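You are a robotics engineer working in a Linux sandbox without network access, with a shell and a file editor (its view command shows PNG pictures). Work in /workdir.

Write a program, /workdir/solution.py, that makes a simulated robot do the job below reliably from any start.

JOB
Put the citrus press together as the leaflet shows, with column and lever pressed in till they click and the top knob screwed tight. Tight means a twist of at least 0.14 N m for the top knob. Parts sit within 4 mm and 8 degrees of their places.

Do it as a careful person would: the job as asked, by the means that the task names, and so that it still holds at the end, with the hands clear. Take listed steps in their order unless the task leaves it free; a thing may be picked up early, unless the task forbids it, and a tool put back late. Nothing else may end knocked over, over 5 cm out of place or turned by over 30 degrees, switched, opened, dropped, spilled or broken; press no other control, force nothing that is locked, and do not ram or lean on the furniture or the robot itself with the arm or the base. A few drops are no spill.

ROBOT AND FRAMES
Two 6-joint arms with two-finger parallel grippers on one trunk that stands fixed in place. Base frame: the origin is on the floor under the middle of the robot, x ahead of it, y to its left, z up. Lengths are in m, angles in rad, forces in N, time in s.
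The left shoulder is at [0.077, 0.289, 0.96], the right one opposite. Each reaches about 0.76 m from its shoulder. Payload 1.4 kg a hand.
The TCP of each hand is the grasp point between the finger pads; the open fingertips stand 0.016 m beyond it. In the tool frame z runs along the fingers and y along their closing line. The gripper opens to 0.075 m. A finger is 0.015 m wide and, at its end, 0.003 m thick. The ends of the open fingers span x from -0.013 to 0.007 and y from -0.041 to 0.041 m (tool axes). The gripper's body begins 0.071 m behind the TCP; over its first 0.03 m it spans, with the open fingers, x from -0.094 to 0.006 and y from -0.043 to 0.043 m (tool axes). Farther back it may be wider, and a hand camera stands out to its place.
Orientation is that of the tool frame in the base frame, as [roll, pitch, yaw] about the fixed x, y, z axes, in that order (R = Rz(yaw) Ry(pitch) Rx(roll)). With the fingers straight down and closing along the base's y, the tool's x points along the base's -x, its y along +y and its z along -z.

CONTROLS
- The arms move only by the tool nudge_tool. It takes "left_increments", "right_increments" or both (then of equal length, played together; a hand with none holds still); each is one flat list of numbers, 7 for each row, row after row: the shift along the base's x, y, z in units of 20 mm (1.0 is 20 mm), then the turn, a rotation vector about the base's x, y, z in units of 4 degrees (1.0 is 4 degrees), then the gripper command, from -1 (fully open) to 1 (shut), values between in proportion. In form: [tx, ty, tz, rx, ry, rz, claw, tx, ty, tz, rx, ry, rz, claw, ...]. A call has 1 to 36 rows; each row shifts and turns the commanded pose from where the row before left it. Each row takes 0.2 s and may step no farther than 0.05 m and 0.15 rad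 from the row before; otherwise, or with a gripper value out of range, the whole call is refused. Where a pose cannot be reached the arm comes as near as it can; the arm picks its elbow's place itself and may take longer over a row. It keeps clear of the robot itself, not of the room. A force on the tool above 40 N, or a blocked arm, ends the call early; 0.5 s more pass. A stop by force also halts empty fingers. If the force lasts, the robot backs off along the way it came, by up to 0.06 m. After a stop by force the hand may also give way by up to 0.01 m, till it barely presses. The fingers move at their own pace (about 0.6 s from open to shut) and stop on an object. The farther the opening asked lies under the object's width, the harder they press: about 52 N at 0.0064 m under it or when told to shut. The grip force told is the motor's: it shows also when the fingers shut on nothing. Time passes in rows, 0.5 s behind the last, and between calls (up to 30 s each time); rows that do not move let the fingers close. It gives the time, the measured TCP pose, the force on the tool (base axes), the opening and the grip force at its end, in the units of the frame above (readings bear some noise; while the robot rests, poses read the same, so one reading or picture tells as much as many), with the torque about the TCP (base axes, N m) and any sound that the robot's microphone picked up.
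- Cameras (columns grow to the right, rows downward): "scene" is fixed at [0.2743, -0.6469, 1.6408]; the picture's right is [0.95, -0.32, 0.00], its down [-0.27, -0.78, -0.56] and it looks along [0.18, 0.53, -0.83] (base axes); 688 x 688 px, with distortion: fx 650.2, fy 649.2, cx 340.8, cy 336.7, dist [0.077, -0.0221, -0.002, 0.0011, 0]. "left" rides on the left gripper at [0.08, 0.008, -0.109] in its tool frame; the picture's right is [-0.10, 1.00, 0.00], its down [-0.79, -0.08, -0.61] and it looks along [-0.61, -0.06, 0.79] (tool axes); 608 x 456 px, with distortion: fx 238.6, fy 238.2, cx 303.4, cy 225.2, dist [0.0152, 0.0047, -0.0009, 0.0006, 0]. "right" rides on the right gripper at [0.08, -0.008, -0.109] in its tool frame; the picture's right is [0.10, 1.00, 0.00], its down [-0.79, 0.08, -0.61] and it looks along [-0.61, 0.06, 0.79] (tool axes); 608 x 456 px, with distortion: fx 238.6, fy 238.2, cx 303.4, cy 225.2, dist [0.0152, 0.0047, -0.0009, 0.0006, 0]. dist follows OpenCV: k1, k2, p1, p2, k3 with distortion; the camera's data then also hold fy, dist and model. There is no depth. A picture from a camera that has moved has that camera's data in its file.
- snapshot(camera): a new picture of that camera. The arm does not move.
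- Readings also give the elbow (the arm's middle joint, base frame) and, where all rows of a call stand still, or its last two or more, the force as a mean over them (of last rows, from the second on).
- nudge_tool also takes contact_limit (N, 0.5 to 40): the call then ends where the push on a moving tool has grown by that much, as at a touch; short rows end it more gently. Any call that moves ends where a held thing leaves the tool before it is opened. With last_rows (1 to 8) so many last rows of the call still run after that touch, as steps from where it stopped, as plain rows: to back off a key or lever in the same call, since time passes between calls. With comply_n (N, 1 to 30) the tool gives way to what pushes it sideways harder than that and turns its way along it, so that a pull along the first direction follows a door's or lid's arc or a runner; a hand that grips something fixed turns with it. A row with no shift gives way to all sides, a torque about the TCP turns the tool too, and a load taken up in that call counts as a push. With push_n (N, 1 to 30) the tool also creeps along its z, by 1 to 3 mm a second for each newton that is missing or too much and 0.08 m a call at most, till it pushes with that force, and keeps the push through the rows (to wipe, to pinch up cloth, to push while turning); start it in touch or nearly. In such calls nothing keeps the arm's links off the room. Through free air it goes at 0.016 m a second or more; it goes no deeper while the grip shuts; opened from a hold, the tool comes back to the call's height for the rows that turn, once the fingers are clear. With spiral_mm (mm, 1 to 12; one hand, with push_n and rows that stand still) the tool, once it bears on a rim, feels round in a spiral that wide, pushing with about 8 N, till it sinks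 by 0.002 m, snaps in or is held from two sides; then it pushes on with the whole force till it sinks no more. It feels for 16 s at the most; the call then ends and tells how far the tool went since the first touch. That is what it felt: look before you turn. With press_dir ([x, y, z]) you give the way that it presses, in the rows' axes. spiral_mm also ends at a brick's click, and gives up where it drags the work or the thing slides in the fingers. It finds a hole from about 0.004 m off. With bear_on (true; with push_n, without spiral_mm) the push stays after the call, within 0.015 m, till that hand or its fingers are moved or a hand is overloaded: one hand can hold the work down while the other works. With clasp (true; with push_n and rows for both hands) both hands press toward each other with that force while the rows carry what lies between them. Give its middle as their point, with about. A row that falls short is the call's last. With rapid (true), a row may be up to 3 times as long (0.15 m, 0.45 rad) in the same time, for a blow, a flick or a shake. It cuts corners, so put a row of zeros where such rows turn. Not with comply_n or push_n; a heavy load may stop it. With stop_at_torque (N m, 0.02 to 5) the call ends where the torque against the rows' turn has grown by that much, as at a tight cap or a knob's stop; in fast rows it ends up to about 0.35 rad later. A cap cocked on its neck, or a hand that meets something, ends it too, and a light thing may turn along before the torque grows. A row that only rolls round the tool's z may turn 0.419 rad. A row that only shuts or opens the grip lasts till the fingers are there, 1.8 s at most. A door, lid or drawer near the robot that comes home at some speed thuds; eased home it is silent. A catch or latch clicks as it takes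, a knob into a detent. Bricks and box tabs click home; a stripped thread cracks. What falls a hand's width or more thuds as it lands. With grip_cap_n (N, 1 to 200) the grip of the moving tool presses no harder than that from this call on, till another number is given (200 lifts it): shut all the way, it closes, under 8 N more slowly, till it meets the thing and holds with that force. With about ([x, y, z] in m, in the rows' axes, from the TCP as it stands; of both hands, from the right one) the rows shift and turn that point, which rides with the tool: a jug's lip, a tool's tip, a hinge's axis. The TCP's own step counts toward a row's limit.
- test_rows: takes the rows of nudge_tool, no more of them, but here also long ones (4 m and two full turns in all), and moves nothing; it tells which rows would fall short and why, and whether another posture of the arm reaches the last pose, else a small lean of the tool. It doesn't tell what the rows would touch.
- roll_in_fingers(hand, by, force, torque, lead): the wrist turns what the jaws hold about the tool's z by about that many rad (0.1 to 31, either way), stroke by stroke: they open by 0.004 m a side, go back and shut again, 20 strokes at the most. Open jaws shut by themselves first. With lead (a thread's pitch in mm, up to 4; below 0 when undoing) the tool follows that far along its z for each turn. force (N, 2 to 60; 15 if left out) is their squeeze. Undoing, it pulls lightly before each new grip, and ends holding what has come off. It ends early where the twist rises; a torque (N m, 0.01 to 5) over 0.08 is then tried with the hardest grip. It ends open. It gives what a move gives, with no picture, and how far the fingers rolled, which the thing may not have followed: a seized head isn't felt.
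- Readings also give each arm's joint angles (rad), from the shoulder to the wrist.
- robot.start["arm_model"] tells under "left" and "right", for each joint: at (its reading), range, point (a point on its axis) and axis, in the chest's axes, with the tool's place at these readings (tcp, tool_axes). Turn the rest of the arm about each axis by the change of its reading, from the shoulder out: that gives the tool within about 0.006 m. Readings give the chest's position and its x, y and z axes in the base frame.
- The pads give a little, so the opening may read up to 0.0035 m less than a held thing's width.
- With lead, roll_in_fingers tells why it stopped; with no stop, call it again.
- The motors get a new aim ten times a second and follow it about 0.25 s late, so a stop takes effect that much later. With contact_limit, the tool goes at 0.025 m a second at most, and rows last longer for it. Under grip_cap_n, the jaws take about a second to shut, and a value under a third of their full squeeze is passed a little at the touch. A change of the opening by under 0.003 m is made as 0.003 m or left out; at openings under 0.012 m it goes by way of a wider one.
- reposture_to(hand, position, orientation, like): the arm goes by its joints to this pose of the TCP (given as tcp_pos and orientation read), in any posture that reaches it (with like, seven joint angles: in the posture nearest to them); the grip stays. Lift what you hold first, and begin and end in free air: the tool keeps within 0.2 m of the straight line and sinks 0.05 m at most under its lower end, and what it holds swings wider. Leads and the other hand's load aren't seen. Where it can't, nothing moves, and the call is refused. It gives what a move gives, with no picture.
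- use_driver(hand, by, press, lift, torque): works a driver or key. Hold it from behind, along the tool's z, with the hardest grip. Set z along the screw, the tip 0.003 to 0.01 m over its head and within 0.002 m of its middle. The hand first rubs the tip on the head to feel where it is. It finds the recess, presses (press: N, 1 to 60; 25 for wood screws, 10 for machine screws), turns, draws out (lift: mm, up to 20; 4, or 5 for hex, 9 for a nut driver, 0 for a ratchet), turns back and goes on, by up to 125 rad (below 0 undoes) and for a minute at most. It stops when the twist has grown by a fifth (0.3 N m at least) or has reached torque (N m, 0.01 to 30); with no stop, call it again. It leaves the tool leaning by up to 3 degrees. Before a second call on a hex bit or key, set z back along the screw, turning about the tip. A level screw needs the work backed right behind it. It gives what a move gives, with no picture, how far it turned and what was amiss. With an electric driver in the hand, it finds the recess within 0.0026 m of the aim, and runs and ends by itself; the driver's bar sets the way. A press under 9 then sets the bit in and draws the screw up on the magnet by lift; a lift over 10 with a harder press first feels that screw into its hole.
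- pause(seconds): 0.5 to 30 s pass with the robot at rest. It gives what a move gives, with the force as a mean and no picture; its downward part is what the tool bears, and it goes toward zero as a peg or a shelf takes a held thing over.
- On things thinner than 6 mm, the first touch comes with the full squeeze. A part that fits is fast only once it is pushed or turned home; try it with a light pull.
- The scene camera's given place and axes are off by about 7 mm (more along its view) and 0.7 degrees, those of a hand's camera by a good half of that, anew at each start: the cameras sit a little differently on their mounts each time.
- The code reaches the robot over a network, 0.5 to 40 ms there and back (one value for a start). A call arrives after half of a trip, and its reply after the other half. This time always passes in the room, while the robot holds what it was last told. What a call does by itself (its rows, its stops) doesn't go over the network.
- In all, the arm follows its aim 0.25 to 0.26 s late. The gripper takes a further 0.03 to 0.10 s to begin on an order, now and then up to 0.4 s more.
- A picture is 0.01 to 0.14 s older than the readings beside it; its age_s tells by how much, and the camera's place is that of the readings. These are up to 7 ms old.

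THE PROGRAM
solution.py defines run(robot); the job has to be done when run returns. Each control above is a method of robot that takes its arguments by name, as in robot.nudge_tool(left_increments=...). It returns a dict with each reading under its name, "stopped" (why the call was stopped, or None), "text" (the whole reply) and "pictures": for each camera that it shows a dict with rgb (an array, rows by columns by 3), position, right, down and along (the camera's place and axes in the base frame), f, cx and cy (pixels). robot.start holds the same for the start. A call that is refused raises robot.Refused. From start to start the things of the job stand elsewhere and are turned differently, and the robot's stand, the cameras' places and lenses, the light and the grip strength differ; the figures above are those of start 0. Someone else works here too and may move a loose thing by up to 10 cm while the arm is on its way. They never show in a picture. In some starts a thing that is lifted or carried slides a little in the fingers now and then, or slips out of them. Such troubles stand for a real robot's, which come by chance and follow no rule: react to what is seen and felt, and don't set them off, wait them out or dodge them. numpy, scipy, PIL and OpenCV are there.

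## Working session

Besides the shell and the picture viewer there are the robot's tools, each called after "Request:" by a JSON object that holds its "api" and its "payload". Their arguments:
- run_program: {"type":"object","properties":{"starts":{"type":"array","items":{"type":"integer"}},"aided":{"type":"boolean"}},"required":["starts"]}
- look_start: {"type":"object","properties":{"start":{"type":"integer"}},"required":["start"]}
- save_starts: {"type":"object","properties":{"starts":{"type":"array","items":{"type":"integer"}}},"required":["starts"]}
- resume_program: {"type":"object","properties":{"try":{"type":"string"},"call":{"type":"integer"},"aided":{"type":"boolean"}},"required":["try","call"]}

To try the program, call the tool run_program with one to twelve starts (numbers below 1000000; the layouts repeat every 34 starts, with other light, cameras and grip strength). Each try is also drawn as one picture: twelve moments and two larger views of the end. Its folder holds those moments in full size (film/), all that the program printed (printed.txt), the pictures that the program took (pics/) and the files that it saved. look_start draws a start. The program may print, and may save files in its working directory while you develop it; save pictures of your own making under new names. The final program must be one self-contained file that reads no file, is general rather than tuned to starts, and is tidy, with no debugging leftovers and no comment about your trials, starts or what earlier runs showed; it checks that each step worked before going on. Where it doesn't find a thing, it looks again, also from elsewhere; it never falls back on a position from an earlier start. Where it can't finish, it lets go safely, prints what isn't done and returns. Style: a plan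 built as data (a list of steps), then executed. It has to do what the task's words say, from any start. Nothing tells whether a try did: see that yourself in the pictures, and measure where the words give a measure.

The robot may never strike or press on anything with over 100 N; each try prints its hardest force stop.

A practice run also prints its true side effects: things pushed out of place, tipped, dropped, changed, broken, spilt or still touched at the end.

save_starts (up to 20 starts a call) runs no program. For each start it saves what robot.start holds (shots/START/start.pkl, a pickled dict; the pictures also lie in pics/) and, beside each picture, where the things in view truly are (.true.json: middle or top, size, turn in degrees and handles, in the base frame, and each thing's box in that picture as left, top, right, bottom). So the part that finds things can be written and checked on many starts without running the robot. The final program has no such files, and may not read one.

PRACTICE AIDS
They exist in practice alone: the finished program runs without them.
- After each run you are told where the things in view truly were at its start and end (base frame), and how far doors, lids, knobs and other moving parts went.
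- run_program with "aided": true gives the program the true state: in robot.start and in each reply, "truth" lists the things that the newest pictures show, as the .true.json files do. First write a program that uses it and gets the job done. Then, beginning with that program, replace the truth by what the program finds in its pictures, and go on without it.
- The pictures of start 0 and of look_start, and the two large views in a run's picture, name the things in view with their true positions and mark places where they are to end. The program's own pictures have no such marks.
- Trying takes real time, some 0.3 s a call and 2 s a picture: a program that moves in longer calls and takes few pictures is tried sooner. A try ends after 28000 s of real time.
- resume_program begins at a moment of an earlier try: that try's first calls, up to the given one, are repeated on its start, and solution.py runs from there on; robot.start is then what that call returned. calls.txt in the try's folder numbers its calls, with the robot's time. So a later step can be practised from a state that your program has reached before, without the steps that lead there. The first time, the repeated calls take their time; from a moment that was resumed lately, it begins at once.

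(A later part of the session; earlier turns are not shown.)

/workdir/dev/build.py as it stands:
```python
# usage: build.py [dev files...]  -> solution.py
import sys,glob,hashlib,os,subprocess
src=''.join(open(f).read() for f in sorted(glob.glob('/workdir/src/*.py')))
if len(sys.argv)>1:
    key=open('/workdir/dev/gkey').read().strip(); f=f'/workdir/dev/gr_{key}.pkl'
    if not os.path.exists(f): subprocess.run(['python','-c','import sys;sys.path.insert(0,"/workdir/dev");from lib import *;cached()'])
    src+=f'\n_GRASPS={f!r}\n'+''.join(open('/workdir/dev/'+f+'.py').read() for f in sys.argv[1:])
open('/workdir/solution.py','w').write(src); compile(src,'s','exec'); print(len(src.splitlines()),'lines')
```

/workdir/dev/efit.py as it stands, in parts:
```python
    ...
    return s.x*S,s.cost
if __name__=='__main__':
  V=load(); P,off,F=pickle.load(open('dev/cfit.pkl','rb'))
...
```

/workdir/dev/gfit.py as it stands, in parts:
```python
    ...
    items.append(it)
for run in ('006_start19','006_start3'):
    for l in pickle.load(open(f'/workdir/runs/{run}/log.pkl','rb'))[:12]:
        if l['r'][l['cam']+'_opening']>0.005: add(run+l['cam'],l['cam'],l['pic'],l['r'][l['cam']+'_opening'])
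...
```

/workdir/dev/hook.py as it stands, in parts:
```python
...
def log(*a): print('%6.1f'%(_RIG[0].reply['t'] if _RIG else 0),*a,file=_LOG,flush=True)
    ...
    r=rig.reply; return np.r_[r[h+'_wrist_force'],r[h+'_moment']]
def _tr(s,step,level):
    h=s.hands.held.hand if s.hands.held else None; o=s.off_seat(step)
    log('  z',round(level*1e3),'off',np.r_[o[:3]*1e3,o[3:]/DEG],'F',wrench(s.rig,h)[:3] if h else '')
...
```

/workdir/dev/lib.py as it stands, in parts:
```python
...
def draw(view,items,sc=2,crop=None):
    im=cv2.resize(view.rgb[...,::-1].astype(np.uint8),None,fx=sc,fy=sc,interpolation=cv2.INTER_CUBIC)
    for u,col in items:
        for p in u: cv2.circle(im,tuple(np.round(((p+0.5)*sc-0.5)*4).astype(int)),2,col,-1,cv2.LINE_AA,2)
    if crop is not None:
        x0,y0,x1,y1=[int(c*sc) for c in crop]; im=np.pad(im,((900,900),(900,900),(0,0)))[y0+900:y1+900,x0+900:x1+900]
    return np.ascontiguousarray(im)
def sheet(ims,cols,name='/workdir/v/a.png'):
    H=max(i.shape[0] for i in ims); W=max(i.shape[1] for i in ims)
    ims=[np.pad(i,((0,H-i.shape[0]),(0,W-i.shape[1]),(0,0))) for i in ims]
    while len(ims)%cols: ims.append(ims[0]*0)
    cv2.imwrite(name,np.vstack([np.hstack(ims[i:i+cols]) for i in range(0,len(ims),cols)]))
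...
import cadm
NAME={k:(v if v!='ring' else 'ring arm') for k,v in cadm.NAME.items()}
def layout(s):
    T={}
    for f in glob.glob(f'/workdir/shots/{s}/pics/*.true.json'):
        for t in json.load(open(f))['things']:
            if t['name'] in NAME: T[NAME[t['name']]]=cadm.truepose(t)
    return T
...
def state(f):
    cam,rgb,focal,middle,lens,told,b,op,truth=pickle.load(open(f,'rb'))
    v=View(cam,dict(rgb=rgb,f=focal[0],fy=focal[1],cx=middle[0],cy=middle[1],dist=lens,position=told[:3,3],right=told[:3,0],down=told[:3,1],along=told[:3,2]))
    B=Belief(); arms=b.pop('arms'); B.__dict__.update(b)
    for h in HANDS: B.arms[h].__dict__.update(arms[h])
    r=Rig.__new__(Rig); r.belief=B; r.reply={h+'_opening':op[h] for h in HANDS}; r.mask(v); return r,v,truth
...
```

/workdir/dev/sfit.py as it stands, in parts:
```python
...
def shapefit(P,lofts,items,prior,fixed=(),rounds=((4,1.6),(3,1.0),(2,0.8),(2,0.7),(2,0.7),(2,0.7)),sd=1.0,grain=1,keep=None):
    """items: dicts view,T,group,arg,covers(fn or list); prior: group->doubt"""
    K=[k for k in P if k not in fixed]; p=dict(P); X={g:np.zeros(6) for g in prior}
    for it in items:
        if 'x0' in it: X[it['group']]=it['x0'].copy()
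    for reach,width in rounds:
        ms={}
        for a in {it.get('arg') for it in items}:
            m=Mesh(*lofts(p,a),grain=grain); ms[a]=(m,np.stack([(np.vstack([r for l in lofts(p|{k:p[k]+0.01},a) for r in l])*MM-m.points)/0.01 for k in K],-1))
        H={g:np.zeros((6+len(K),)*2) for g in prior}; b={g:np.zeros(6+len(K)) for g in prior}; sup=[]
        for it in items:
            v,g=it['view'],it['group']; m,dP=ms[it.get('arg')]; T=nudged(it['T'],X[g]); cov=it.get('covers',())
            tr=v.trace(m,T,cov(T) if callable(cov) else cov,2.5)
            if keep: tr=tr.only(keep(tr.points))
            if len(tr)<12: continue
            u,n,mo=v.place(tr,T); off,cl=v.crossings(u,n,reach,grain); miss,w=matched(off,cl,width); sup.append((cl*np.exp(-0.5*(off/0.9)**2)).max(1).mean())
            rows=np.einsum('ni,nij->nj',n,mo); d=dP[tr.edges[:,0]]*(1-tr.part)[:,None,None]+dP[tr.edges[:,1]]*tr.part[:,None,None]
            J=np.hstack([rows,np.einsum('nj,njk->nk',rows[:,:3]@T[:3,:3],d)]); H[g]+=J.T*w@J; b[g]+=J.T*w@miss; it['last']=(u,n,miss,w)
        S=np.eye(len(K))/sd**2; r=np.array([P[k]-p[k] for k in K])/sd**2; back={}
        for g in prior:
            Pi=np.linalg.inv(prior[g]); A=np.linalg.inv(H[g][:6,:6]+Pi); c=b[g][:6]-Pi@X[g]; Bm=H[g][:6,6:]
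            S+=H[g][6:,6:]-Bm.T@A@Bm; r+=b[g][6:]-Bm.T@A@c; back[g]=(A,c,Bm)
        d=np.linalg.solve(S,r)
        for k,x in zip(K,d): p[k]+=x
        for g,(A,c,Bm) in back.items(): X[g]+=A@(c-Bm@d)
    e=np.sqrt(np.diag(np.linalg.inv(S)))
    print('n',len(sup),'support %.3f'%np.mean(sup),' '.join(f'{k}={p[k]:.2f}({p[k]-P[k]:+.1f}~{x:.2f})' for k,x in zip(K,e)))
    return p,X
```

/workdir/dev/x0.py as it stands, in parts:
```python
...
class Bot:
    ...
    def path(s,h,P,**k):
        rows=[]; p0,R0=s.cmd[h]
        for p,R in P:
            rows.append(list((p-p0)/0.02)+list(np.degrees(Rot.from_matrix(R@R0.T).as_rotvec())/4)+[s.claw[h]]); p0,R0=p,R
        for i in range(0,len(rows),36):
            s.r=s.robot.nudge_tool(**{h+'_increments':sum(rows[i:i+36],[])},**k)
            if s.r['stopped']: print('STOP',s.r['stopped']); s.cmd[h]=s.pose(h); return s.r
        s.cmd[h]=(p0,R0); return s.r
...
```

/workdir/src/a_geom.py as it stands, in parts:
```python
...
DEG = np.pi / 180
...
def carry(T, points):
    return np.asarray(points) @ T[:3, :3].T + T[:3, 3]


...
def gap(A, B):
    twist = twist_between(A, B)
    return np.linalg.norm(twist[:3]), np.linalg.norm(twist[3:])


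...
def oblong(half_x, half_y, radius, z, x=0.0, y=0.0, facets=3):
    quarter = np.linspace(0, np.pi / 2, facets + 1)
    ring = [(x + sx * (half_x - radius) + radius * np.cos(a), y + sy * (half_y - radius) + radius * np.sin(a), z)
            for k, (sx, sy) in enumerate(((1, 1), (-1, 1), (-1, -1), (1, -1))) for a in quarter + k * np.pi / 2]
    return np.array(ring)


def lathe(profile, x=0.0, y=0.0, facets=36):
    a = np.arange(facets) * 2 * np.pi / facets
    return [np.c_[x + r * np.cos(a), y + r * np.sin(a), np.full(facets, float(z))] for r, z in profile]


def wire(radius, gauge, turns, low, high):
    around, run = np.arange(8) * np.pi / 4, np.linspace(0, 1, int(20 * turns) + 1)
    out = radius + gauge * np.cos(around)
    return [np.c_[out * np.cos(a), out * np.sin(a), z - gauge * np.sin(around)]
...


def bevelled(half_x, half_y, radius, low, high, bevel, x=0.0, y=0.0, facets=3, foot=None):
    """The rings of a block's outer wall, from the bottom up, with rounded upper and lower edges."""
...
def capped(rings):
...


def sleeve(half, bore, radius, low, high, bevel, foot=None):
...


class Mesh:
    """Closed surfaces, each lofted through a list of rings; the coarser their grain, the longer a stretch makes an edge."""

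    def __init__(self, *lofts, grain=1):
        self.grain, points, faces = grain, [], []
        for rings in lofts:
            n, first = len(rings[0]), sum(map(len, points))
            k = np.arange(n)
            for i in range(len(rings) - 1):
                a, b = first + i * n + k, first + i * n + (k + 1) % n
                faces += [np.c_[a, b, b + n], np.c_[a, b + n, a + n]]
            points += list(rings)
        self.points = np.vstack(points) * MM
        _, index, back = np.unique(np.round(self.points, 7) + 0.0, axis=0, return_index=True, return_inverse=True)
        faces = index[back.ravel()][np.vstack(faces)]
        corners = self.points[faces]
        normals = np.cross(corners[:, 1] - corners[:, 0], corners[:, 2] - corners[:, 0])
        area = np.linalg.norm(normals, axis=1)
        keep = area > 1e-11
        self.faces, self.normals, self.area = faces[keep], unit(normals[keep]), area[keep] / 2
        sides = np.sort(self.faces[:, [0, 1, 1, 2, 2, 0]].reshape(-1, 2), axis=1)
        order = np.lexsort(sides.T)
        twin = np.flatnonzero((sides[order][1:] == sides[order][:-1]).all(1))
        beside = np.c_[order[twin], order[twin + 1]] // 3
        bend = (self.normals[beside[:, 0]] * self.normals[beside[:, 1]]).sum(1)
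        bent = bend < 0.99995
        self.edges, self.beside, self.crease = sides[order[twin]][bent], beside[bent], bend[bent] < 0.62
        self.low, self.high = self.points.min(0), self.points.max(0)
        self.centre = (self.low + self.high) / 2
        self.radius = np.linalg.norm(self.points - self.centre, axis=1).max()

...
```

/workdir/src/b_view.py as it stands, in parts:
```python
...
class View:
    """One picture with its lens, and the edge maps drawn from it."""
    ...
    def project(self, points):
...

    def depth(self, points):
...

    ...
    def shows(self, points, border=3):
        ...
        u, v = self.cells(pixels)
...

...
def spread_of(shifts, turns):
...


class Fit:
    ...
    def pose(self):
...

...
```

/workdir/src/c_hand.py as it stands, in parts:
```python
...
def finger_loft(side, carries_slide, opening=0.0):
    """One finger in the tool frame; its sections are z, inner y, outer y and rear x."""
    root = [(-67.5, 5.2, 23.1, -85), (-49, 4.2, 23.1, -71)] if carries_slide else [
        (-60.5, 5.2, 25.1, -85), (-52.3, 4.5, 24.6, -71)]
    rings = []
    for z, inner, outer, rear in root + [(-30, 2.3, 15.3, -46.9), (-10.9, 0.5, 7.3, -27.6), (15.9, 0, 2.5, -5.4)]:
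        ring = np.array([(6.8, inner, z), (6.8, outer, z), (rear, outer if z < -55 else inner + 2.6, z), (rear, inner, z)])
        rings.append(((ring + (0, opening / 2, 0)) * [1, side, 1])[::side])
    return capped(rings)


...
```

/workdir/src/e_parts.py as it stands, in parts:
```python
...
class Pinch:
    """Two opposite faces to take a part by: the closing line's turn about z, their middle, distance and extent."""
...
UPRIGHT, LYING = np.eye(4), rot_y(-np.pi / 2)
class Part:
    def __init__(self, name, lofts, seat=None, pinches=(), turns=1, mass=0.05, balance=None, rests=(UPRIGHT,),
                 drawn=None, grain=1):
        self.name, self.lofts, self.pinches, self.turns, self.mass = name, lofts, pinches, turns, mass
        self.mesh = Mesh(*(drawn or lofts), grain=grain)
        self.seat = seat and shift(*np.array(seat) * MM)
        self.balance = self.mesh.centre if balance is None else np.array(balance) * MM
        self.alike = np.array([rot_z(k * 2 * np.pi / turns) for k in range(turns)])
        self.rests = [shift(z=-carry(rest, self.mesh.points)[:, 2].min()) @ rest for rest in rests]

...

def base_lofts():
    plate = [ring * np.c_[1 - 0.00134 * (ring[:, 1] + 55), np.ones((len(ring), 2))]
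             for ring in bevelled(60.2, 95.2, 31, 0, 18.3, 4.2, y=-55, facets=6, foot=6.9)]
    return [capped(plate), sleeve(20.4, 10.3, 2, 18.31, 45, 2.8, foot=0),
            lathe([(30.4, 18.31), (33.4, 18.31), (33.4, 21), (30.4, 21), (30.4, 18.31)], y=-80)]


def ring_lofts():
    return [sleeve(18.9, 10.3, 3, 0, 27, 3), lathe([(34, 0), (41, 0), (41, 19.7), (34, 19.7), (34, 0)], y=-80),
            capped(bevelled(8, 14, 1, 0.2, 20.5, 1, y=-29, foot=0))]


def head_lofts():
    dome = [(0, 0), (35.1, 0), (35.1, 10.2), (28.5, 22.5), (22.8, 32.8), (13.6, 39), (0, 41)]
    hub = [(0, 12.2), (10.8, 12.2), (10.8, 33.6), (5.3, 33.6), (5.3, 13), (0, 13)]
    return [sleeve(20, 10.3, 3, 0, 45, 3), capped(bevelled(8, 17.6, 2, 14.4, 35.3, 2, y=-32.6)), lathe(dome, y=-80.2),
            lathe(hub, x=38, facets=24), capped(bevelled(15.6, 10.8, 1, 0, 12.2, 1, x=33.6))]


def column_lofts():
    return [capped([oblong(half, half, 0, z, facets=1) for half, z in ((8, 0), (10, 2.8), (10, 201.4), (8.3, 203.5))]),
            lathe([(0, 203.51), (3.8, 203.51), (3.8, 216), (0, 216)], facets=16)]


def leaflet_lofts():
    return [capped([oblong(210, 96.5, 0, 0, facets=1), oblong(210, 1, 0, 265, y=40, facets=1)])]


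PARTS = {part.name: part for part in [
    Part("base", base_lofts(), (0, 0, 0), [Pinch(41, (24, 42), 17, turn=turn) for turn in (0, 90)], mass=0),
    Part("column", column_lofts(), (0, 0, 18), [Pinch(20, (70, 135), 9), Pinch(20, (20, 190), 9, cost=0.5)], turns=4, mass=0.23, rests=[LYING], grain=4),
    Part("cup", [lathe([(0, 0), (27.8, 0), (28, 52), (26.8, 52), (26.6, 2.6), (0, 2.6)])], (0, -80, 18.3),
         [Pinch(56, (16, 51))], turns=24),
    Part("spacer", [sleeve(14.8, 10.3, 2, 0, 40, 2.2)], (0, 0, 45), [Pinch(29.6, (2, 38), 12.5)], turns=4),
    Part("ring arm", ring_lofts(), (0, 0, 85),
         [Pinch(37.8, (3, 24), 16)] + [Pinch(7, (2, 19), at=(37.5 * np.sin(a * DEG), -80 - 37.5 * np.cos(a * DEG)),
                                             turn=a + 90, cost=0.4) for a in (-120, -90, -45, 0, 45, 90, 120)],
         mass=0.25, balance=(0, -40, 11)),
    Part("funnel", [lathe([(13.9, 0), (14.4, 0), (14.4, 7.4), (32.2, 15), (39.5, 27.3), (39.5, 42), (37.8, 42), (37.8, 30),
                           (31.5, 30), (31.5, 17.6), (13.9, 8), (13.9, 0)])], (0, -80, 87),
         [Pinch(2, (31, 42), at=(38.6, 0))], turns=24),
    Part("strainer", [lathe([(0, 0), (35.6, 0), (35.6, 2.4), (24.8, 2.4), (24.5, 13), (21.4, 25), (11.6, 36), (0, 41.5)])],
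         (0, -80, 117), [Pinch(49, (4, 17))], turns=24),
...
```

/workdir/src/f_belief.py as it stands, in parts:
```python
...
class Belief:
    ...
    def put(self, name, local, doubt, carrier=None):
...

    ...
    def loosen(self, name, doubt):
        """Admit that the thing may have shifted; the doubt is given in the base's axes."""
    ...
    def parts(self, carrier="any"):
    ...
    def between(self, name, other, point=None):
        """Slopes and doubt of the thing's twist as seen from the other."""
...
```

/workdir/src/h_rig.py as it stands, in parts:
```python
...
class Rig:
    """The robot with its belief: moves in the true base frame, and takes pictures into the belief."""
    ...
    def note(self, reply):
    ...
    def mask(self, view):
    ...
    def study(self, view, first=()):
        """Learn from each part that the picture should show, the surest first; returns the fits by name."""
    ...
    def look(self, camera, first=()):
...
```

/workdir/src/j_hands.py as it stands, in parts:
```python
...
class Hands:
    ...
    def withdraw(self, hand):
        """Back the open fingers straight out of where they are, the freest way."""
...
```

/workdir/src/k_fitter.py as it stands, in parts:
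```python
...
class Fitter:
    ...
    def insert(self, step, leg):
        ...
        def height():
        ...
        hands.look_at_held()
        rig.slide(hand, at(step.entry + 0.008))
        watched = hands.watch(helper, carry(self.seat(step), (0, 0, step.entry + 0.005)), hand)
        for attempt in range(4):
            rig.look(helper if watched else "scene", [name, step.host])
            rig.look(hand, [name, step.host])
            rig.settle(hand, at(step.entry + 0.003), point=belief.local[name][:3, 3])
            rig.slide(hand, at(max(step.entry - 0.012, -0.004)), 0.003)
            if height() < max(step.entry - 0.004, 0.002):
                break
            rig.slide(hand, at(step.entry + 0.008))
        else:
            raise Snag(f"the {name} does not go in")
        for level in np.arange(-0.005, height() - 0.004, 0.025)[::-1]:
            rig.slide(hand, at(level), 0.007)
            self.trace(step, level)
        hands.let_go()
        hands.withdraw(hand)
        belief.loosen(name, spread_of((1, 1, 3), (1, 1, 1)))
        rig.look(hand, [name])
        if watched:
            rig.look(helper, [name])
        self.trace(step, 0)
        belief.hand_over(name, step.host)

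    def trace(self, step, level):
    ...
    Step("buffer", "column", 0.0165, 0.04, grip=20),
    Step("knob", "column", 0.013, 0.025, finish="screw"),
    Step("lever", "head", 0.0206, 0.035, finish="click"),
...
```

```bash
cd /workdir; python - <<'E'
s=open('src/c_hand.py').read()
s=s.replace("""root = [(-67.5, 5.2, 23.1, -85), (-49, 4.2, 23.1, -71)] if carries_slide else [
        (-60.5, 5.2, 25.1, -85), (-52.3, 4.5, 24.6, -71)]""","""root = [(-67.5, 5.2, 22.8, -85), (-48.9, 3.7, 22.8, -75)] if carries_slide else [
        (-60.5, 5.2, 25, -85), (-52.3, 5.1, 24.9, -75)]""")
s=s.replace("[(-30, 2.3, 15.3, -46.9), (-10.9, 0.5, 7.3, -27.6), (15.9, 0, 2.5, -5.4)]","[(-30, 1.63, 15.35, -45.3), (-10.6, 0.53, 7.28, -28.9), (16, -0.36, 2.6, -5.2)]")
open('src/c_hand.py','w').write(s)
E
cat > dev/cfit.py <<'E'
from sfit import *
import copy
P=dict(
 base=dict(hx=60.2,hy=95.2,yc=-55,tap=13.4,rc=31,h=18.3,bev=4.2,foot=6.9,bh=20.4,bore=10.3,brc=2,top=45,bb=2.8,ro=33.4,ri=30.4,rh=21),
 ring=dict(half=18.9,bore=10.3,rc=3,h=27,bev=3,ro=41,ri=34,rl=0,rh=19.7,nw=8,nl=0.2,nh=20.5),
 head=dict(half=20,bore=10.3,rc=3,h=45,bev=3,nw=8,nl=14.4,nh=35.3,r0=35.1,z0=10.2,r1=28.5,r2=22.8,r3=13.6,dh=41,hx=38,ho=10.8,hi=5.3,hh=33.6,hl=12.2,fx=49.2,fy=10.8,fl=0),
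 spacer=dict(half=14.8,bore=10.3,rc=2,h=40,bev=2.2), buffer=dict(half=17,bore=10.3,rc=3.5,h=16,bev=3.5),
 cup=dict(rb=27.8,ro=28,ri=26.8,h=52,fl=2.6),
 funnel=dict(rs=13.9,rb=14.4,zb=7.4,rn=32.2,zn=15,ro=39.5,zo=27.3,h=42,ri=37.8,led=30,rl=31.5,zc=17.6,zs=8),
 strainer=dict(ro=35.6,t=2.4,r0=24.8,r1=24.5,r2=21.4,r3=11.6,h=41.5),
 knob=dict(rn=11.8,zl=7.9,r=17.8,zt=20.8,rt=15,h=24),
 spring=dict(r=16.7,g=1.2,n=6.5,lo=1.2,hi=46.8),
 column=dict(c0=8,z0=2.8,half=10,waist=9.7,top=198,tz=200,th=8.3,rs=3.8,h=216),
 lever=dict(rp=4.7,lp=70,rb=9,z1=74.7,rg=10.7,z2=136,rt=7.3,h=142))
FIX=dict(base=['top'],ring=['h'],head=['h'],spacer=['h'],buffer=['h'],cup=['h'],funnel=['h'],knob=['h'],column=['h','half'],lever=['h'])
def lofts(p,n):
    globals().update({'_'+k:v for k,v in p.items()})
    if n=='base':
        plate=[r*np.c_[1-_tap*1e-4*(r[:,1]+55),np.ones((len(r),2))] for r in bevelled(_hx,_hy,_rc,0,_h,_bev,y=_yc,facets=6,foot=_foot)]
        return [capped(plate),sleeve(_bh,_bore,_brc,_h+.01,_top,_bb,foot=0),lathe([(_ri,_h+.01),(_ro,_h+.01),(_ro,_rh),(_ri,_rh),(_ri,_h+.01)],y=-80)]
    if n=='ring': return [sleeve(_half,_bore,_rc,0,_h,_bev),lathe([(_ri,_rl),(_ro,_rl),(_ro,_rh),(_ri,_rh),(_ri,_rl)],y=-80),capped(bevelled(_nw,14,1,_nl,_nh,1,y=-29,foot=0))]
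    if n=='head': return [sleeve(_half,_bore,_rc,0,_h,_bev),capped(bevelled(_nw,17.6,2,_nl,_nh,2,y=-32.6)),lathe([(0,0),(_r0,0),(_r0,_z0),(_r1,22.5),(_r2,32.8),(_r3,39),(0,_dh)],y=-80),
        lathe([(0,_hl),(_ho,_hl),(_ho,_hh),(_hi,_hh),(_hi,_hl+1),(0,_hl+1)],x=_hx,facets=24),capped(bevelled((_fx-18)/2,_fy,1,_fl,_hl,1,x=(_fx+18)/2))]
    if n in('spacer','buffer'): return [sleeve(_half,_bore,_rc,0,_h,_bev)]
    if n=='cup': return [lathe([(0,0),(_rb,0),(_ro,_h),(_ri,_h),(_ri-_ro+_rb,_fl),(0,_fl)])]
    if n=='funnel': return [lathe([(_rs,0),(_rb,0),(_rb,_zb),(_rn,_zn),(_ro,_zo),(_ro,_h),(_ri,_h),(_ri,_led),(_rl,_led),(_rl,_zc),(_rs,_zs),(_rs,0)])]
    if n=='strainer': return [lathe([(0,0),(_ro,0),(_ro,_t),(_r0,_t),(_r1,13),(_r2,25),(_r3,36),(0,_h)])]
    if n=='knob': return [lathe([(4.3,0),(_rn,0),(_rn,_zl),(_r,_zl),(_r,_zt),(_rt,_h),(0,_h),(0,14),(4.3,14),(4.3,0)])]
    if n=='spring': return [wire(_r,_g,*c) for c in((6.5,_lo,_hi),(1,1.21,1.21),(1,46.79,46.79))]
    if n=='column': return [capped([oblong(a,a,0,z,facets=1) for a,z in((_c0,0),(_half,_z0),(_half,112),(_waist,114),(_waist,180),(_half,182),(_half,_top),(_th,_tz))]),lathe([(0,_tz+.01),(_rs,_tz+.01),(_rs,_h),(0,_h)],facets=16)]
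    if n=='lever': return [lathe([(0,0),(_rp,0),(_rp,_lp),(_rb,_lp),(_rg,_z1),(_rg,_z2),(_rt,_h),(0,_h)],facets=24)]
LONG=lambda n:'ring arm' if n=='ring' else n
def collect(r,v,fits,out):
    B=r.belief; v.pose=B.pose(v.camera+' camera'); v.maps={}; v.rgb=v.rgb.astype(np.uint8)
    for n,f in fits.items():
        if f.support>0.3 and f.seen>60 and v.depth(B.pose(n)[:3,3])<0.33:
            out.setdefault(n,[]).append(dict(view=v,T=B.pose(n),doubt=B.between(n,v.camera+' camera')[1]+spread_of(0.5,0.2),covers=[(PARTS[o].mesh,B.pose(o)) for o in B.parts() if o!=n]))
def replay(run,out):
    L=pickle.load(open(f'/workdir/runs/{run}/log.pkl','rb')); st=pickle.load(open(f'/workdir/shots/{run.split("start")[1]}/start.pkl','rb'))
    class R: start=st
    r=Rig(R); B=r.belief
    for n,T in layout(int(run.split('start')[1])).items(): B.put(n,T,spread_of((1.5,1.5,1 if n=='lever' else 0.15),(2,2,3) if n=='lever' else (0.1,0.1,1 if n!='spring' else 90)))
    for rep in (0,1):
        for l in L:
            if l['cam']=='scene' or l['tag'] in('fingers','other'): continue
            r.note({**r.reply,**l['r']}); v=View(l['cam'],l['pic']); r.mask(v); F=r.study(v)
            if rep: collect(r,v,F,out)
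if __name__=='__main__':
    if os.path.exists('cfit2.pkl'): P=pickle.load(open('cfit2.pkl','rb'))
    for n in P: PARTS[LONG(n)].mesh=Mesh(*lofts(P[n],n),grain=PARTS[LONG(n)].mesh.grain)
    out={}
    for run in ('006_start19','006_start3'): replay(run,out)
    for f in sorted(glob.glob('/workdir/runs/01[356]*/o/*t.pkl')):
        r,v,_=state(f); r.belief.loosen('column',spread_of(.5,.5)); collect(r,v,{k:f for k,f in r.study(v).items() if k in('column','spacer','cup')},out)
    for n in P:
        its=out[LONG(n)]; print(n,end=' ')
        for k,it in enumerate(its): it['group']=k; it['arg']=n
        P[n],X=shapefit(P[n],lofts,its,{k:it['doubt'] for k,it in enumerate(its)},fixed=FIX.get(n,()),grain=PARTS[LONG(n)].mesh.grain)
    pickle.dump(P,open('cfit2.pkl','wb'))
E
cd dev; time python cfit.py
```

```text
base n 60 support 0.747 hx=59.77(-0.4~0.04) hy=94.84(-0.4~0.05) yc=-55.02(-0.0~0.03) tap=13.63(+0.2~0.07) rc=30.41(-0.6~0.10) h=17.74(-0.6~0.04) bev=2.32(-1.9~0.10) foot=6.32(-0.6~0.10) bh=20.29(-0.1~0.03) bore=10.48(+0.2~0.02) brc=0.76(-1.2~0.14) bb=2.18(-0.6~0.09) ro=32.77(-0.6~0.02) ri=30.46(+0.1~0.02) rh=21.74(+0.7~0.04)
ring n 47 support 0.844 half=18.95(+0.0~0.03) bore=10.49(+0.2~0.02) rc=2.99(-0.0~0.13) bev=3.01(+0.0~0.08) ro=40.86(-0.1~0.02) ri=34.19(+0.2~0.02) rl=-0.04(-0.0~0.06) rh=19.62(-0.1~0.05) nw=7.78(-0.2~0.07) nl=-0.22(-0.4~0.12) nh=20.71(+0.2~0.10)
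head n 46 support 0.592 half=19.97(-0.0~0.03) bore=10.54(+0.2~0.02) rc=0.76(-2.2~0.15) bev=3.23(+0.2~0.09) nw=7.91(-0.1~0.04) nl=14.73(+0.3~0.12) nh=35.42(+0.1~0.07) r0=35.00(-0.1~0.04) z0=10.81(+0.6~0.19) r1=28.19(-0.3~0.09) r2=23.10(+0.3~0.06) r3=13.80(+0.2~0.17) dh=41.00(+0.0~1.00) hx=38.04(+0.0~0.03) ho=10.64(-0.2~0.02) hi=5.74(+0.4~0.03) hh=33.82(+0.2~0.05) hl=11.91(-0.3~0.09) fx=48.95(-0.2~0.08) fy=10.81(+0.0~0.06) fl=0.33(+0.3~0.12)
spacer n 47 support 0.830 half=14.95(+0.2~0.02) bore=10.47(+0.2~0.02) rc=2.09(+0.1~0.10) bev=2.11(-0.1~0.06)
buffer n 45 support 0.838 half=17.08(+0.1~0.04) bore=10.45(+0.1~0.02) rc=3.39(-0.1~0.14) bev=2.98(-0.5~0.08)
cup n 49 support 0.691 rb=27.85(+0.1~0.03) ro=27.77(-0.2~0.02) ri=27.01(+0.2~0.02) fl=1.59(-1.0~0.15)
funnel n 28 support 0.681 rs=13.82(-0.1~0.04) rb=14.33(-0.1~0.07) zb=7.88(+0.5~0.19) rn=32.55(+0.3~0.14) zn=15.69(+0.7~0.16) ro=39.37(-0.1~0.03) zo=27.06(-0.2~0.07) ri=38.40(+0.6~0.03) led=29.36(-0.6~0.04) rl=31.92(+0.4~0.03) zc=16.76(-0.8~0.06) zs=5.12(-2.9~0.10)
strainer n 35 support 0.646 ro=35.50(-0.1~0.03) t=2.54(+0.1~0.06) r0=25.04(+0.2~0.04) r1=24.57(+0.1~0.04) r2=21.45(+0.1~0.05) r3=11.68(+0.1~0.09) h=42.23(+0.7~0.24)
knob n 23 support 0.560 rn=11.87(+0.1~0.12) zl=8.53(+0.6~0.13) r=18.43(+0.6~0.04) zt=20.37(-0.4~0.18) rt=15.38(+0.4~0.14)
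spring n 50 support 0.527 r=16.59(-0.1~0.01) g=0.86(-0.3~0.01) n=6.50(+0.0~1.00) lo=2.11(+0.9~0.03) hi=47.36(+0.6~0.02)
column n 76 support 0.711 c0=7.92(-0.1~0.16) z0=2.92(+0.1~0.17) waist=9.76(+0.1~0.01) top=199.49(+1.5~0.17) tz=200.88(+0.9~0.12) th=8.79(+0.5~0.19) rs=3.70(-0.1~0.04)
lever n 40 support 0.679 rp=4.31(-0.4~0.02) lp=69.69(-0.3~0.08) rb=9.12(+0.1~0.06) z1=74.18(-0.5~0.29) rg=10.83(+0.1~0.02) z2=136.11(+0.1~0.19) rt=7.38(+0.1~0.13)
real	1m35.558s
user	2m28.073s
sys	0m1.262s
```

```bash
cd /workdir/dev; cat >> cfit.py <<'E'
    ims=[]
    for n,zs in (('column',(0.195,0.005)),('lever',(0.01,0.08)),('knob',(0.012,)),('head',(0.02,))):
        for z in zs:
            c=[(it['view'].depth(carry(it['T'],(0.03*(n=='head'),0,z))),k) for k,it in enumerate(out[n]) if 'last' in it and it['view'].shows(carry(it['T'],np.array([(0.03*(n=='head'),0,z)])),25)[0]]
            for _,k in sorted(c)[:12:2]:
                it=out[n][k]; v=it['view']; u=v.project(carry(it['T'],(0.03*(n=='head'),0,z))); v.rgb=v.rgb.astype(np.float32)
                ims.append(draw(v,[(it['last'][0],(0,255,0))],4,(u[0]-40,u[1]-32,u[0]+40,u[1]+32)))
    sheet(ims,6)
E
python cfit.py
```

```text
base n 60 support 0.749 hx=59.86(+0.1~0.04) hy=94.98(+0.1~0.05) yc=-55.05(-0.0~0.03) tap=13.61(-0.0~0.07) rc=30.41(-0.0~0.10) h=17.84(+0.1~0.04) bev=2.65(+0.3~0.10) foot=6.37(+0.0~0.10) bh=20.32(+0.0~0.03) bore=10.50(+0.0~0.02) brc=0.69(-0.1~0.14) bb=2.16(-0.0~0.09) ro=32.93(+0.2~0.02) ri=30.26(-0.2~0.02) rh=22.04(+0.3~0.04)
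ring n 47 support 0.843 half=18.97(+0.0~0.03) bore=10.51(+0.0~0.02) rc=2.99(-0.0~0.13) bev=2.99(-0.0~0.08) ro=40.89(+0.0~0.02) ri=34.22(+0.0~0.02) rl=-0.04(-0.0~0.06) rh=19.66(+0.0~0.05) nw=7.73(-0.1~0.07) nl=-0.30(-0.1~0.12) nh=20.79(+0.1~0.10)
head n 46 support 0.595 half=19.97(+0.0~0.03) bore=10.57(+0.0~0.02) rc=0.55(-0.2~0.15) bev=3.37(+0.1~0.08) nw=7.91(-0.0~0.04) nl=14.74(+0.0~0.12) nh=35.40(-0.0~0.07) r0=35.01(+0.0~0.04) z0=10.98(+0.2~0.18) r1=28.22(+0.0~0.09) r2=23.17(+0.1~0.06) r3=13.92(+0.1~0.18) dh=41.00(+0.0~1.00) hx=38.11(+0.1~0.03) ho=10.65(+0.0~0.02) hi=5.75(+0.0~0.03) hh=33.82(-0.0~0.05) hl=11.81(-0.1~0.09) fx=49.06(+0.1~0.08) fy=10.89(+0.1~0.06) fl=0.35(+0.0~0.12)
spacer n 47 support 0.828 half=14.99(+0.0~0.02) bore=10.50(+0.0~0.02) rc=2.11(+0.0~0.10) bev=2.05(-0.1~0.06)
buffer n 46 support 0.837 half=17.12(+0.0~0.04) bore=10.49(+0.0~0.02) rc=3.39(-0.0~0.14) bev=2.92(-0.1~0.08)
cup n 49 support 0.692 rb=27.87(+0.0~0.03) ro=27.68(-0.1~0.02) ri=27.06(+0.1~0.02) fl=1.32(-0.3~0.15)
funnel n 28 support 0.682 rs=13.82(-0.0~0.04) rb=14.38(+0.0~0.07) zb=7.87(-0.0~0.18) rn=32.61(+0.1~0.14) zn=15.73(+0.0~0.17) ro=39.39(+0.0~0.03) zo=27.05(-0.0~0.07) ri=38.44(+0.0~0.03) led=29.34(-0.0~0.04) rl=31.95(+0.0~0.03) zc=16.73(-0.0~0.06) zs=5.06(-0.1~0.10)
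strainer n 35 support 0.648 ro=35.52(+0.0~0.03) t=2.56(+0.0~0.06) r0=25.06(+0.0~0.04) r1=24.59(+0.0~0.04) r2=21.51(+0.1~0.05) r3=11.75(+0.1~0.09) h=42.37(+0.1~0.23)
knob n 24 support 0.546 rn=11.87(-0.0~0.13) zl=8.57(+0.0~0.13) r=18.51(+0.1~0.04) zt=20.43(+0.1~0.18) rt=15.56(+0.2~0.14)
spring n 50 support 0.533 r=16.62(+0.0~0.01) g=0.73(-0.1~0.00) n=6.50(+0.0~1.00) lo=2.57(+0.5~0.03) hi=47.31(-0.1~0.02)
column n 76 support 0.717 c0=7.71(-0.2~0.16) z0=2.97(+0.1~0.16) waist=9.78(+0.0~0.01) top=200.14(+0.6~0.13) tz=202.37(+1.5~0.11) th=8.02(-0.8~0.17) rs=3.70(+0.0~0.04)
lever n 40 support 0.681 rp=4.30(-0.0~0.02) lp=69.57(-0.1~0.08) rb=9.15(+0.0~0.06) z1=74.32(+0.1~0.29) rg=10.89(+0.1~0.02) z2=136.10(-0.0~0.20) rt=7.45(+0.1~0.13)
```

View /workdir/v/a.png

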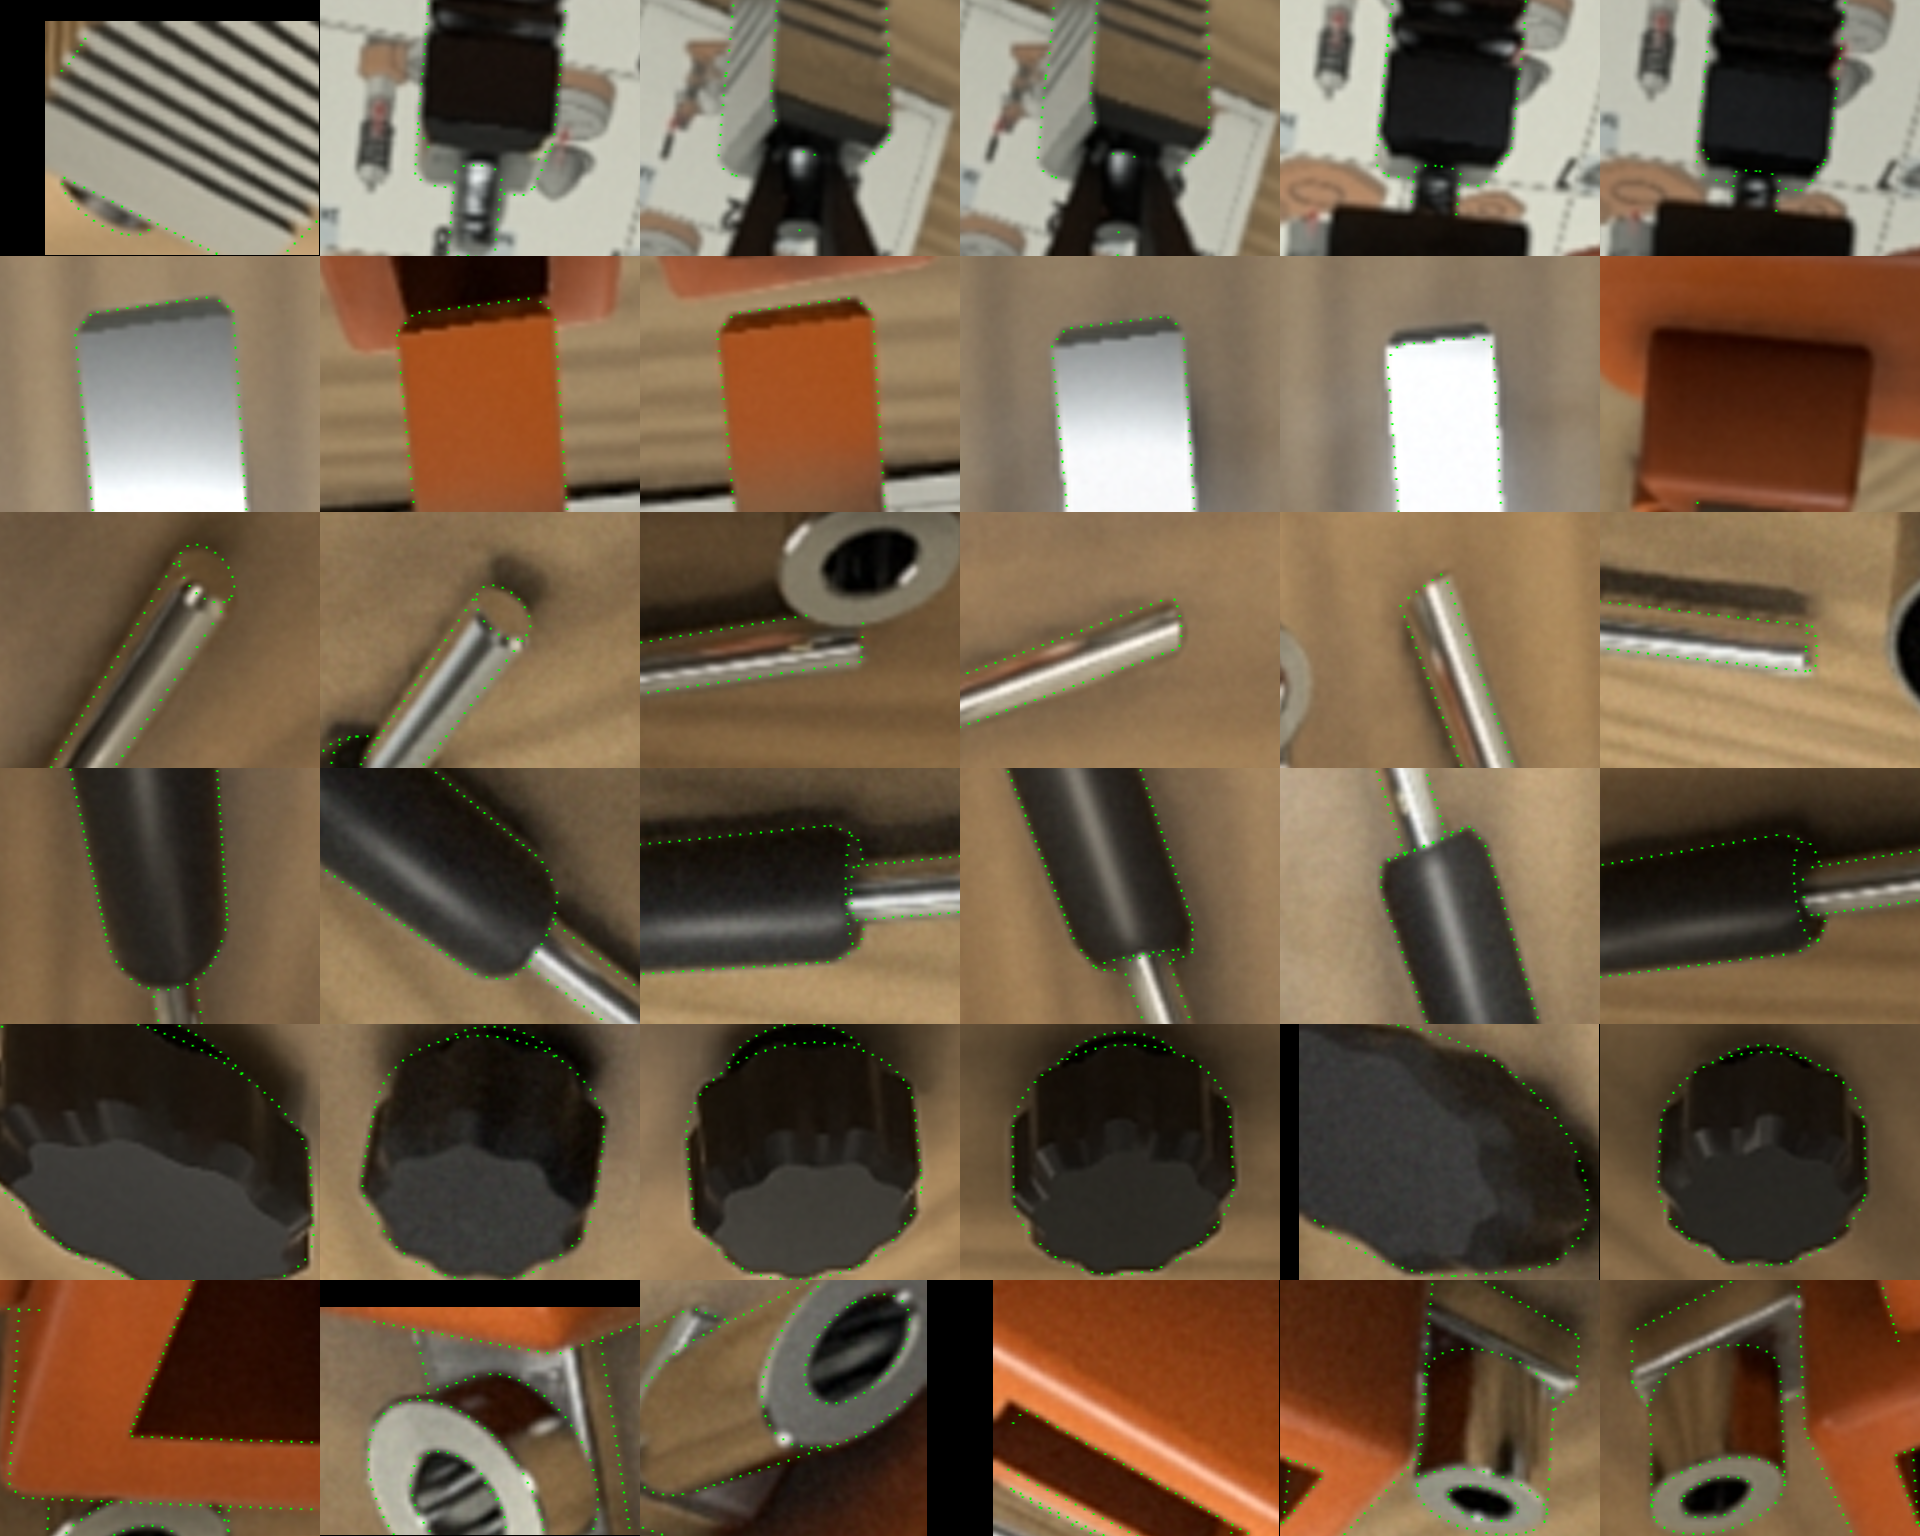

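```bash
cd /workdir; python - <<'E'
s=open('src/a_geom.py').read()
s=s.replace('''    """Closed surfaces, each lofted through a list of rings; the coarser their grain, the longer a stretch makes an edge."""

    def __init__(self, *lofts, grain=1):''','''    """Closed surfaces, each lofted through a list of rings. The coarser their grain, the longer a stretch makes an edge;
    a fold shows as a line where its cosine is under `fold`."""

    def __init__(self, *lofts, grain=1, fold=0.62):''').replace("bend[bent] < 0.62","bend[bent] < fold")
open('src/a_geom.py','w').write(s)
s=open('dev/sfit.py').read().replace("m=Mesh(*lofts(p,a),grain=grain)","m=Mesh(*lofts(p,a),grain=grain,fold=0.9 if a=='column' else 0.62)"); open('dev/sfit.py','w').write(s)
s=open('dev/cfit.py').read().replace("grain=PARTS[LONG(n)].mesh.grain)\n    out","grain=PARTS[LONG(n)].mesh.grain,fold=0.9 if n=='column' else 0.62)\n    out").replace("    for n in P:\n        its","    for n in ['column']:\n        its")
s=s[:s.index("    ims=[]")]; open('dev/cfit.py','w').write(s)
E
cd dev; python cfit.py; python cfit.py
```

```text
column n 77 support 0.703 c0=7.95(+0.2~0.13) z0=2.99(+0.0~0.08) waist=9.78(-0.0~0.01) top=200.48(+0.3~0.08) tz=203.49(+1.1~0.08) th=8.19(+0.2~0.05) rs=3.58(-0.1~0.04)
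column n 77 support 0.704 c0=7.93(-0.0~0.13) z0=3.01(+0.0~0.08) waist=9.78(-0.0~0.01) top=200.79(+0.3~0.08) tz=203.86(+0.4~0.08) th=8.20(+0.0~0.05) rs=3.59(+0.0~0.04)
```

```bash
cd /workdir; python - <<'E'
s=open('src/e_parts.py').read()
a=s.index('def base_lofts'); 
new='''def base_lofts():
    plate = [ring * np.c_[1 - 0.00136 * (ring[:, 1] + 55), np.ones((len(ring), 2))]
             for ring in bevelled(59.9, 95, 30.4, 0, 17.9, 2.8, y=-55, facets=6, foot=6.4)]
    return [capped(plate), sleeve(20.3, 10.5, 0.8, 17.91, 45, 2.2, foot=0),
            lathe([(30.2, 17.91), (33, 17.91), (33, 22), (30.2, 22), (30.2, 17.91)], y=-80)]


def ring_lofts():
    return [sleeve(19, 10.5, 3, 0, 27, 3), lathe([(34.2, 0), (40.9, 0), (40.9, 19.7), (34.2, 19.7), (34.2, 0)], y=-80),
            capped(bevelled(7.8, 14, 1, 0.1, 20.7, 1, y=-29, foot=0))]


def head_lofts():
    dome = [(0, 0), (35, 0), (35, 11), (28.2, 22.5), (23.2, 32.8), (13.9, 39), (0, 41)]
    hub = [(0, 11.9), (10.7, 11.9), (10.7, 33.9), (5.7, 33.9), (5.7, 13), (0, 13)]
    return [sleeve(20, 10.5, 2, 0, 45, 3.2), capped(bevelled(7.9, 17.6, 2, 14.7, 35.4, 2, y=-32.6)), lathe(dome, y=-80),
            lathe(hub, x=38, facets=24), capped(bevelled(15.5, 10.9, 1, 0.2, 11.9, 1, x=33.5))]


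def column_lofts():
    sections = ((8, 0), (10, 3), (10, 112), (9.78, 114), (9.78, 180), (10, 182), (10, 201), (8.1, 204))
    return [capped([oblong(half, half, 0, z, facets=1) for half, z in sections]),
            lathe([(0, 204.01), (3.7, 204.01), (3.7, 216), (0, 216)], facets=16)]


def leaflet_lofts():
    return [capped([oblong(210, 96.5, 0, 0, facets=1), oblong(210, 1, 0, 265, y=40, facets=1)])]


PARTS = {part.name: part for part in [
    Part("base", base_lofts(), (0, 0, 0), [Pinch(40.6, (24, 42), 17, turn=turn) for turn in (0, 90)], mass=0),
    Part("column", column_lofts(), (0, 0, 18), [Pinch(20, (70, 135), 9), Pinch(20, (20, 190), 9, cost=0.5)],
         turns=4, mass=0.23, rests=[LYING], grain=4, fold=0.9),
    Part("cup", [lathe([(0, 0), (27.9, 0), (27.8, 52), (27, 52), (27, 1.6), (0, 1.6)])], (0, -80, 18),
         [Pinch(56, (16, 51))], turns=24),
    Part("spacer", [sleeve(15, 10.5, 2, 0, 40, 2)], (0, 0, 45), [Pinch(30, (2, 38), 12.5)], turns=4),
    Part("ring arm", ring_lofts(), (0, 0, 85),
         [Pinch(38, (3, 24), 16)] + [Pinch(7, (2, 19), at=(37.5 * np.sin(a * DEG), -80 - 37.5 * np.cos(a * DEG)),
                                           turn=a + 90, cost=0.4) for a in (-120, -90, -45, 0, 45, 90, 120)],
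         mass=0.25, balance=(0, -40, 11)),
    Part("funnel", [lathe([(13.8, 0), (14.4, 0), (14.4, 7.9), (32.6, 15.7), (39.4, 27), (39.4, 42), (38.4, 42), (38.4, 29.3),
                           (31.9, 29.3), (31.9, 16.7), (13.8, 8.3), (13.8, 0)])], (0, -80, 87),
         [Pinch(2, (31, 42), at=(38.9, 0))], turns=24),
    Part("strainer", [lathe([(0, 0), (35.5, 0), (35.5, 2.5), (25, 2.5), (24.6, 13), (21.5, 25), (11.7, 36), (0, 42)])],
         (0, -80, 117), [Pinch(49, (4, 17))], turns=24),
    Part("spring", [lathe([(15.5, 0), (18, 0), (18, 48), (15.5, 48), (15.5, 0)])], (0, 0, 112), [Pinch(36, (2, 46))], turns=24,
         drawn=[wire(16.65, 0.85, *coil) for coil in ((6.5, 2.2, 47.2), (1, 1.21, 1.21), (1, 46.79, 46.79))]),
    Part("head", head_lofts(), (0, 0, 160),
         [Pinch(40, (3, 42), 17, turn=turn) for turn in (0, 90)] + [Pinch(16, (16, 33), 14, at=(0, -35))],
         mass=0.35, balance=(4, -40, 20)),
    Part("buffer", [sleeve(17.1, 10.5, 3.4, 0, 16, 3)], (0, 0, 205), [Pinch(34, (2.5, 13.5), 13.5)], turns=4),
    Part("knob", [lathe([(4.3, 0), (11.9, 0), (11.9, 8.5), (18.3, 8.5), (18.3, 20.4), (15.5, 24), (0, 24), (0, 14), (4.3, 14),
                         (4.3, 0)])], (0, 0, 222), [Pinch(36, (9, 21))], turns=24),
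    Part("lever", [lathe([(0, 0), (4.6, 0), (4.6, 69.7), (9.1, 69.7), (10.9, 74.3), (10.9, 136), (7.4, 142), (0, 142)], facets=24)],
         (38, 0, 173), [Pinch(21.8, (75, 120)), Pinch(9.6, (40, 68), cost=0.3)], turns=36, mass=0.1, rests=[LYING]),
    Part("leaflet", leaflet_lofts()),
]}
'''
s=s[:a]+new
s=s.replace("drawn=None, grain=1):","drawn=None, **looks):").replace("grain=grain)","**looks)")
open('src/e_parts.py','w').write(s)
s=open('src/k_fitter.py').read()
s=s.replace('0.1765','0.177').replace('0.1365','0.137').replace('0.1095','0.11').replace('0.0615','0.062').replace('0.0165','0.017').replace('"column", 0.013','"column", 0.012').replace("0.2065","0.207")
s=s.replace('''        hands.withdraw(hand)
        return clicked''','''        hands.withdraw(hand)
        belief.put("column", min(PARTS["column"].seat @ PARTS["column"].alike, key=lambda T: gap(T, belief.local["column"])[1]),
                   spread_of((0.3, 0.3, 0.1), (0.4, 0.4, 1.5)), "base")
        rig.look(hand, ["column"])
        return clicked''')
s=s.replace('''            if height() < max(''','''            self.trace(step, max(step.entry - 0.012, -0.004))
            if height() < max(''')
open('src/k_fitter.py','w').write(s)
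E
echo 2 > dev/gkey; sed -i "s/^def _tr(s,step,level):/def _tr(s,step,level):\n    if step.part=='spacer' and level>0.16: truth('spacer','column')/" dev/hook.py; time python dev/build.py hook aid e8
```

```text
1755 lines
real	0m58.430s
user	1m12.773s
sys	0m2.120s
```

Request:
{"api": "run_program", "payload": {"starts": [8], "aided": true}}

```text
start 8: the program crashed; ended at 182 s after 142 calls; force stops 0; side effects: press spacer is still touched; picture: runs/017_start8/film.png
truly, at the start (base frame, m): press base middle [0.465, -0.072, 0.762], turned -84.0 degrees; juice cup middle [0.301, -0.059, 0.766], turned -102.0 degrees; square spacer middle [0.401, 0.043, 0.76], turned -80.0 degrees; ring arm middle [0.521, 0.15, 0.753], turned 179.0 degrees; juice funnel middle [0.417, -0.22, 0.761], turned -123.0 degrees; strainer cone middle [0.324, -0.391, 0.76], turned -95.0 degrees; return spring middle [0.28, 0.136, 0.764], turned -78.0 degrees; press head middle [0.457, -0.392, 0.762], turned 165.0 degrees; rubber buffer middle [0.61, 0.256, 0.748], turned -74.0 degrees; square column middle [0.337, 0.16, 0.75], turned 91.0 degrees; top knob middle [0.556, -0.226, 0.752], turned 46.0 degrees; press lever middle [0.653, -0.321, 0.751], turned 179.0 degrees
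truly, at the end (base frame, m): press base middle [0.465, -0.072, 0.762], turned -84.0 degrees; juice cup middle [0.441, -0.074, 0.784], turned -115.0 degrees; square spacer middle [0.52, -0.067, 0.986], turned -80.0 degrees; ring arm middle [0.521, 0.15, 0.753], turned 179.0 degrees; juice funnel middle [0.417, -0.22, 0.761], turned -123.0 degrees; strainer cone middle [0.324, -0.391, 0.76], turned -95.0 degrees; return spring middle [0.28, 0.136, 0.764], turned -78.0 degrees; press head middle [0.457, -0.392, 0.762], turned 165.0 degrees; rubber buffer middle [0.61, 0.256, 0.748], turned -74.0 degrees; square column middle [0.519, -0.066, 0.866], turned 8.0 degrees; top knob middle [0.556, -0.226, 0.752], turned 46.0 degrees; press lever middle [0.653, -0.321, 0.751], turned 179.0 degrees; press leaflet middle [0.817, -0.061, 0.873], turned -88.0 degrees
Traceback (most recent call last):
  File "solution.py", line 1753, in run
    log('=====',step.part); F.mount(step)
                            ~~~~~~~^^^^^^
  File "solution.py", line 1528, in mount
    return self.insert(step, leg)
           ~~~~~~~~~~~^^^^^^^^^^^
  File "solution.py", line 1568, in insert
    raise Snag(f"the {name} does not go in")
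<run_path>.Snag: the spacer does not go in
```

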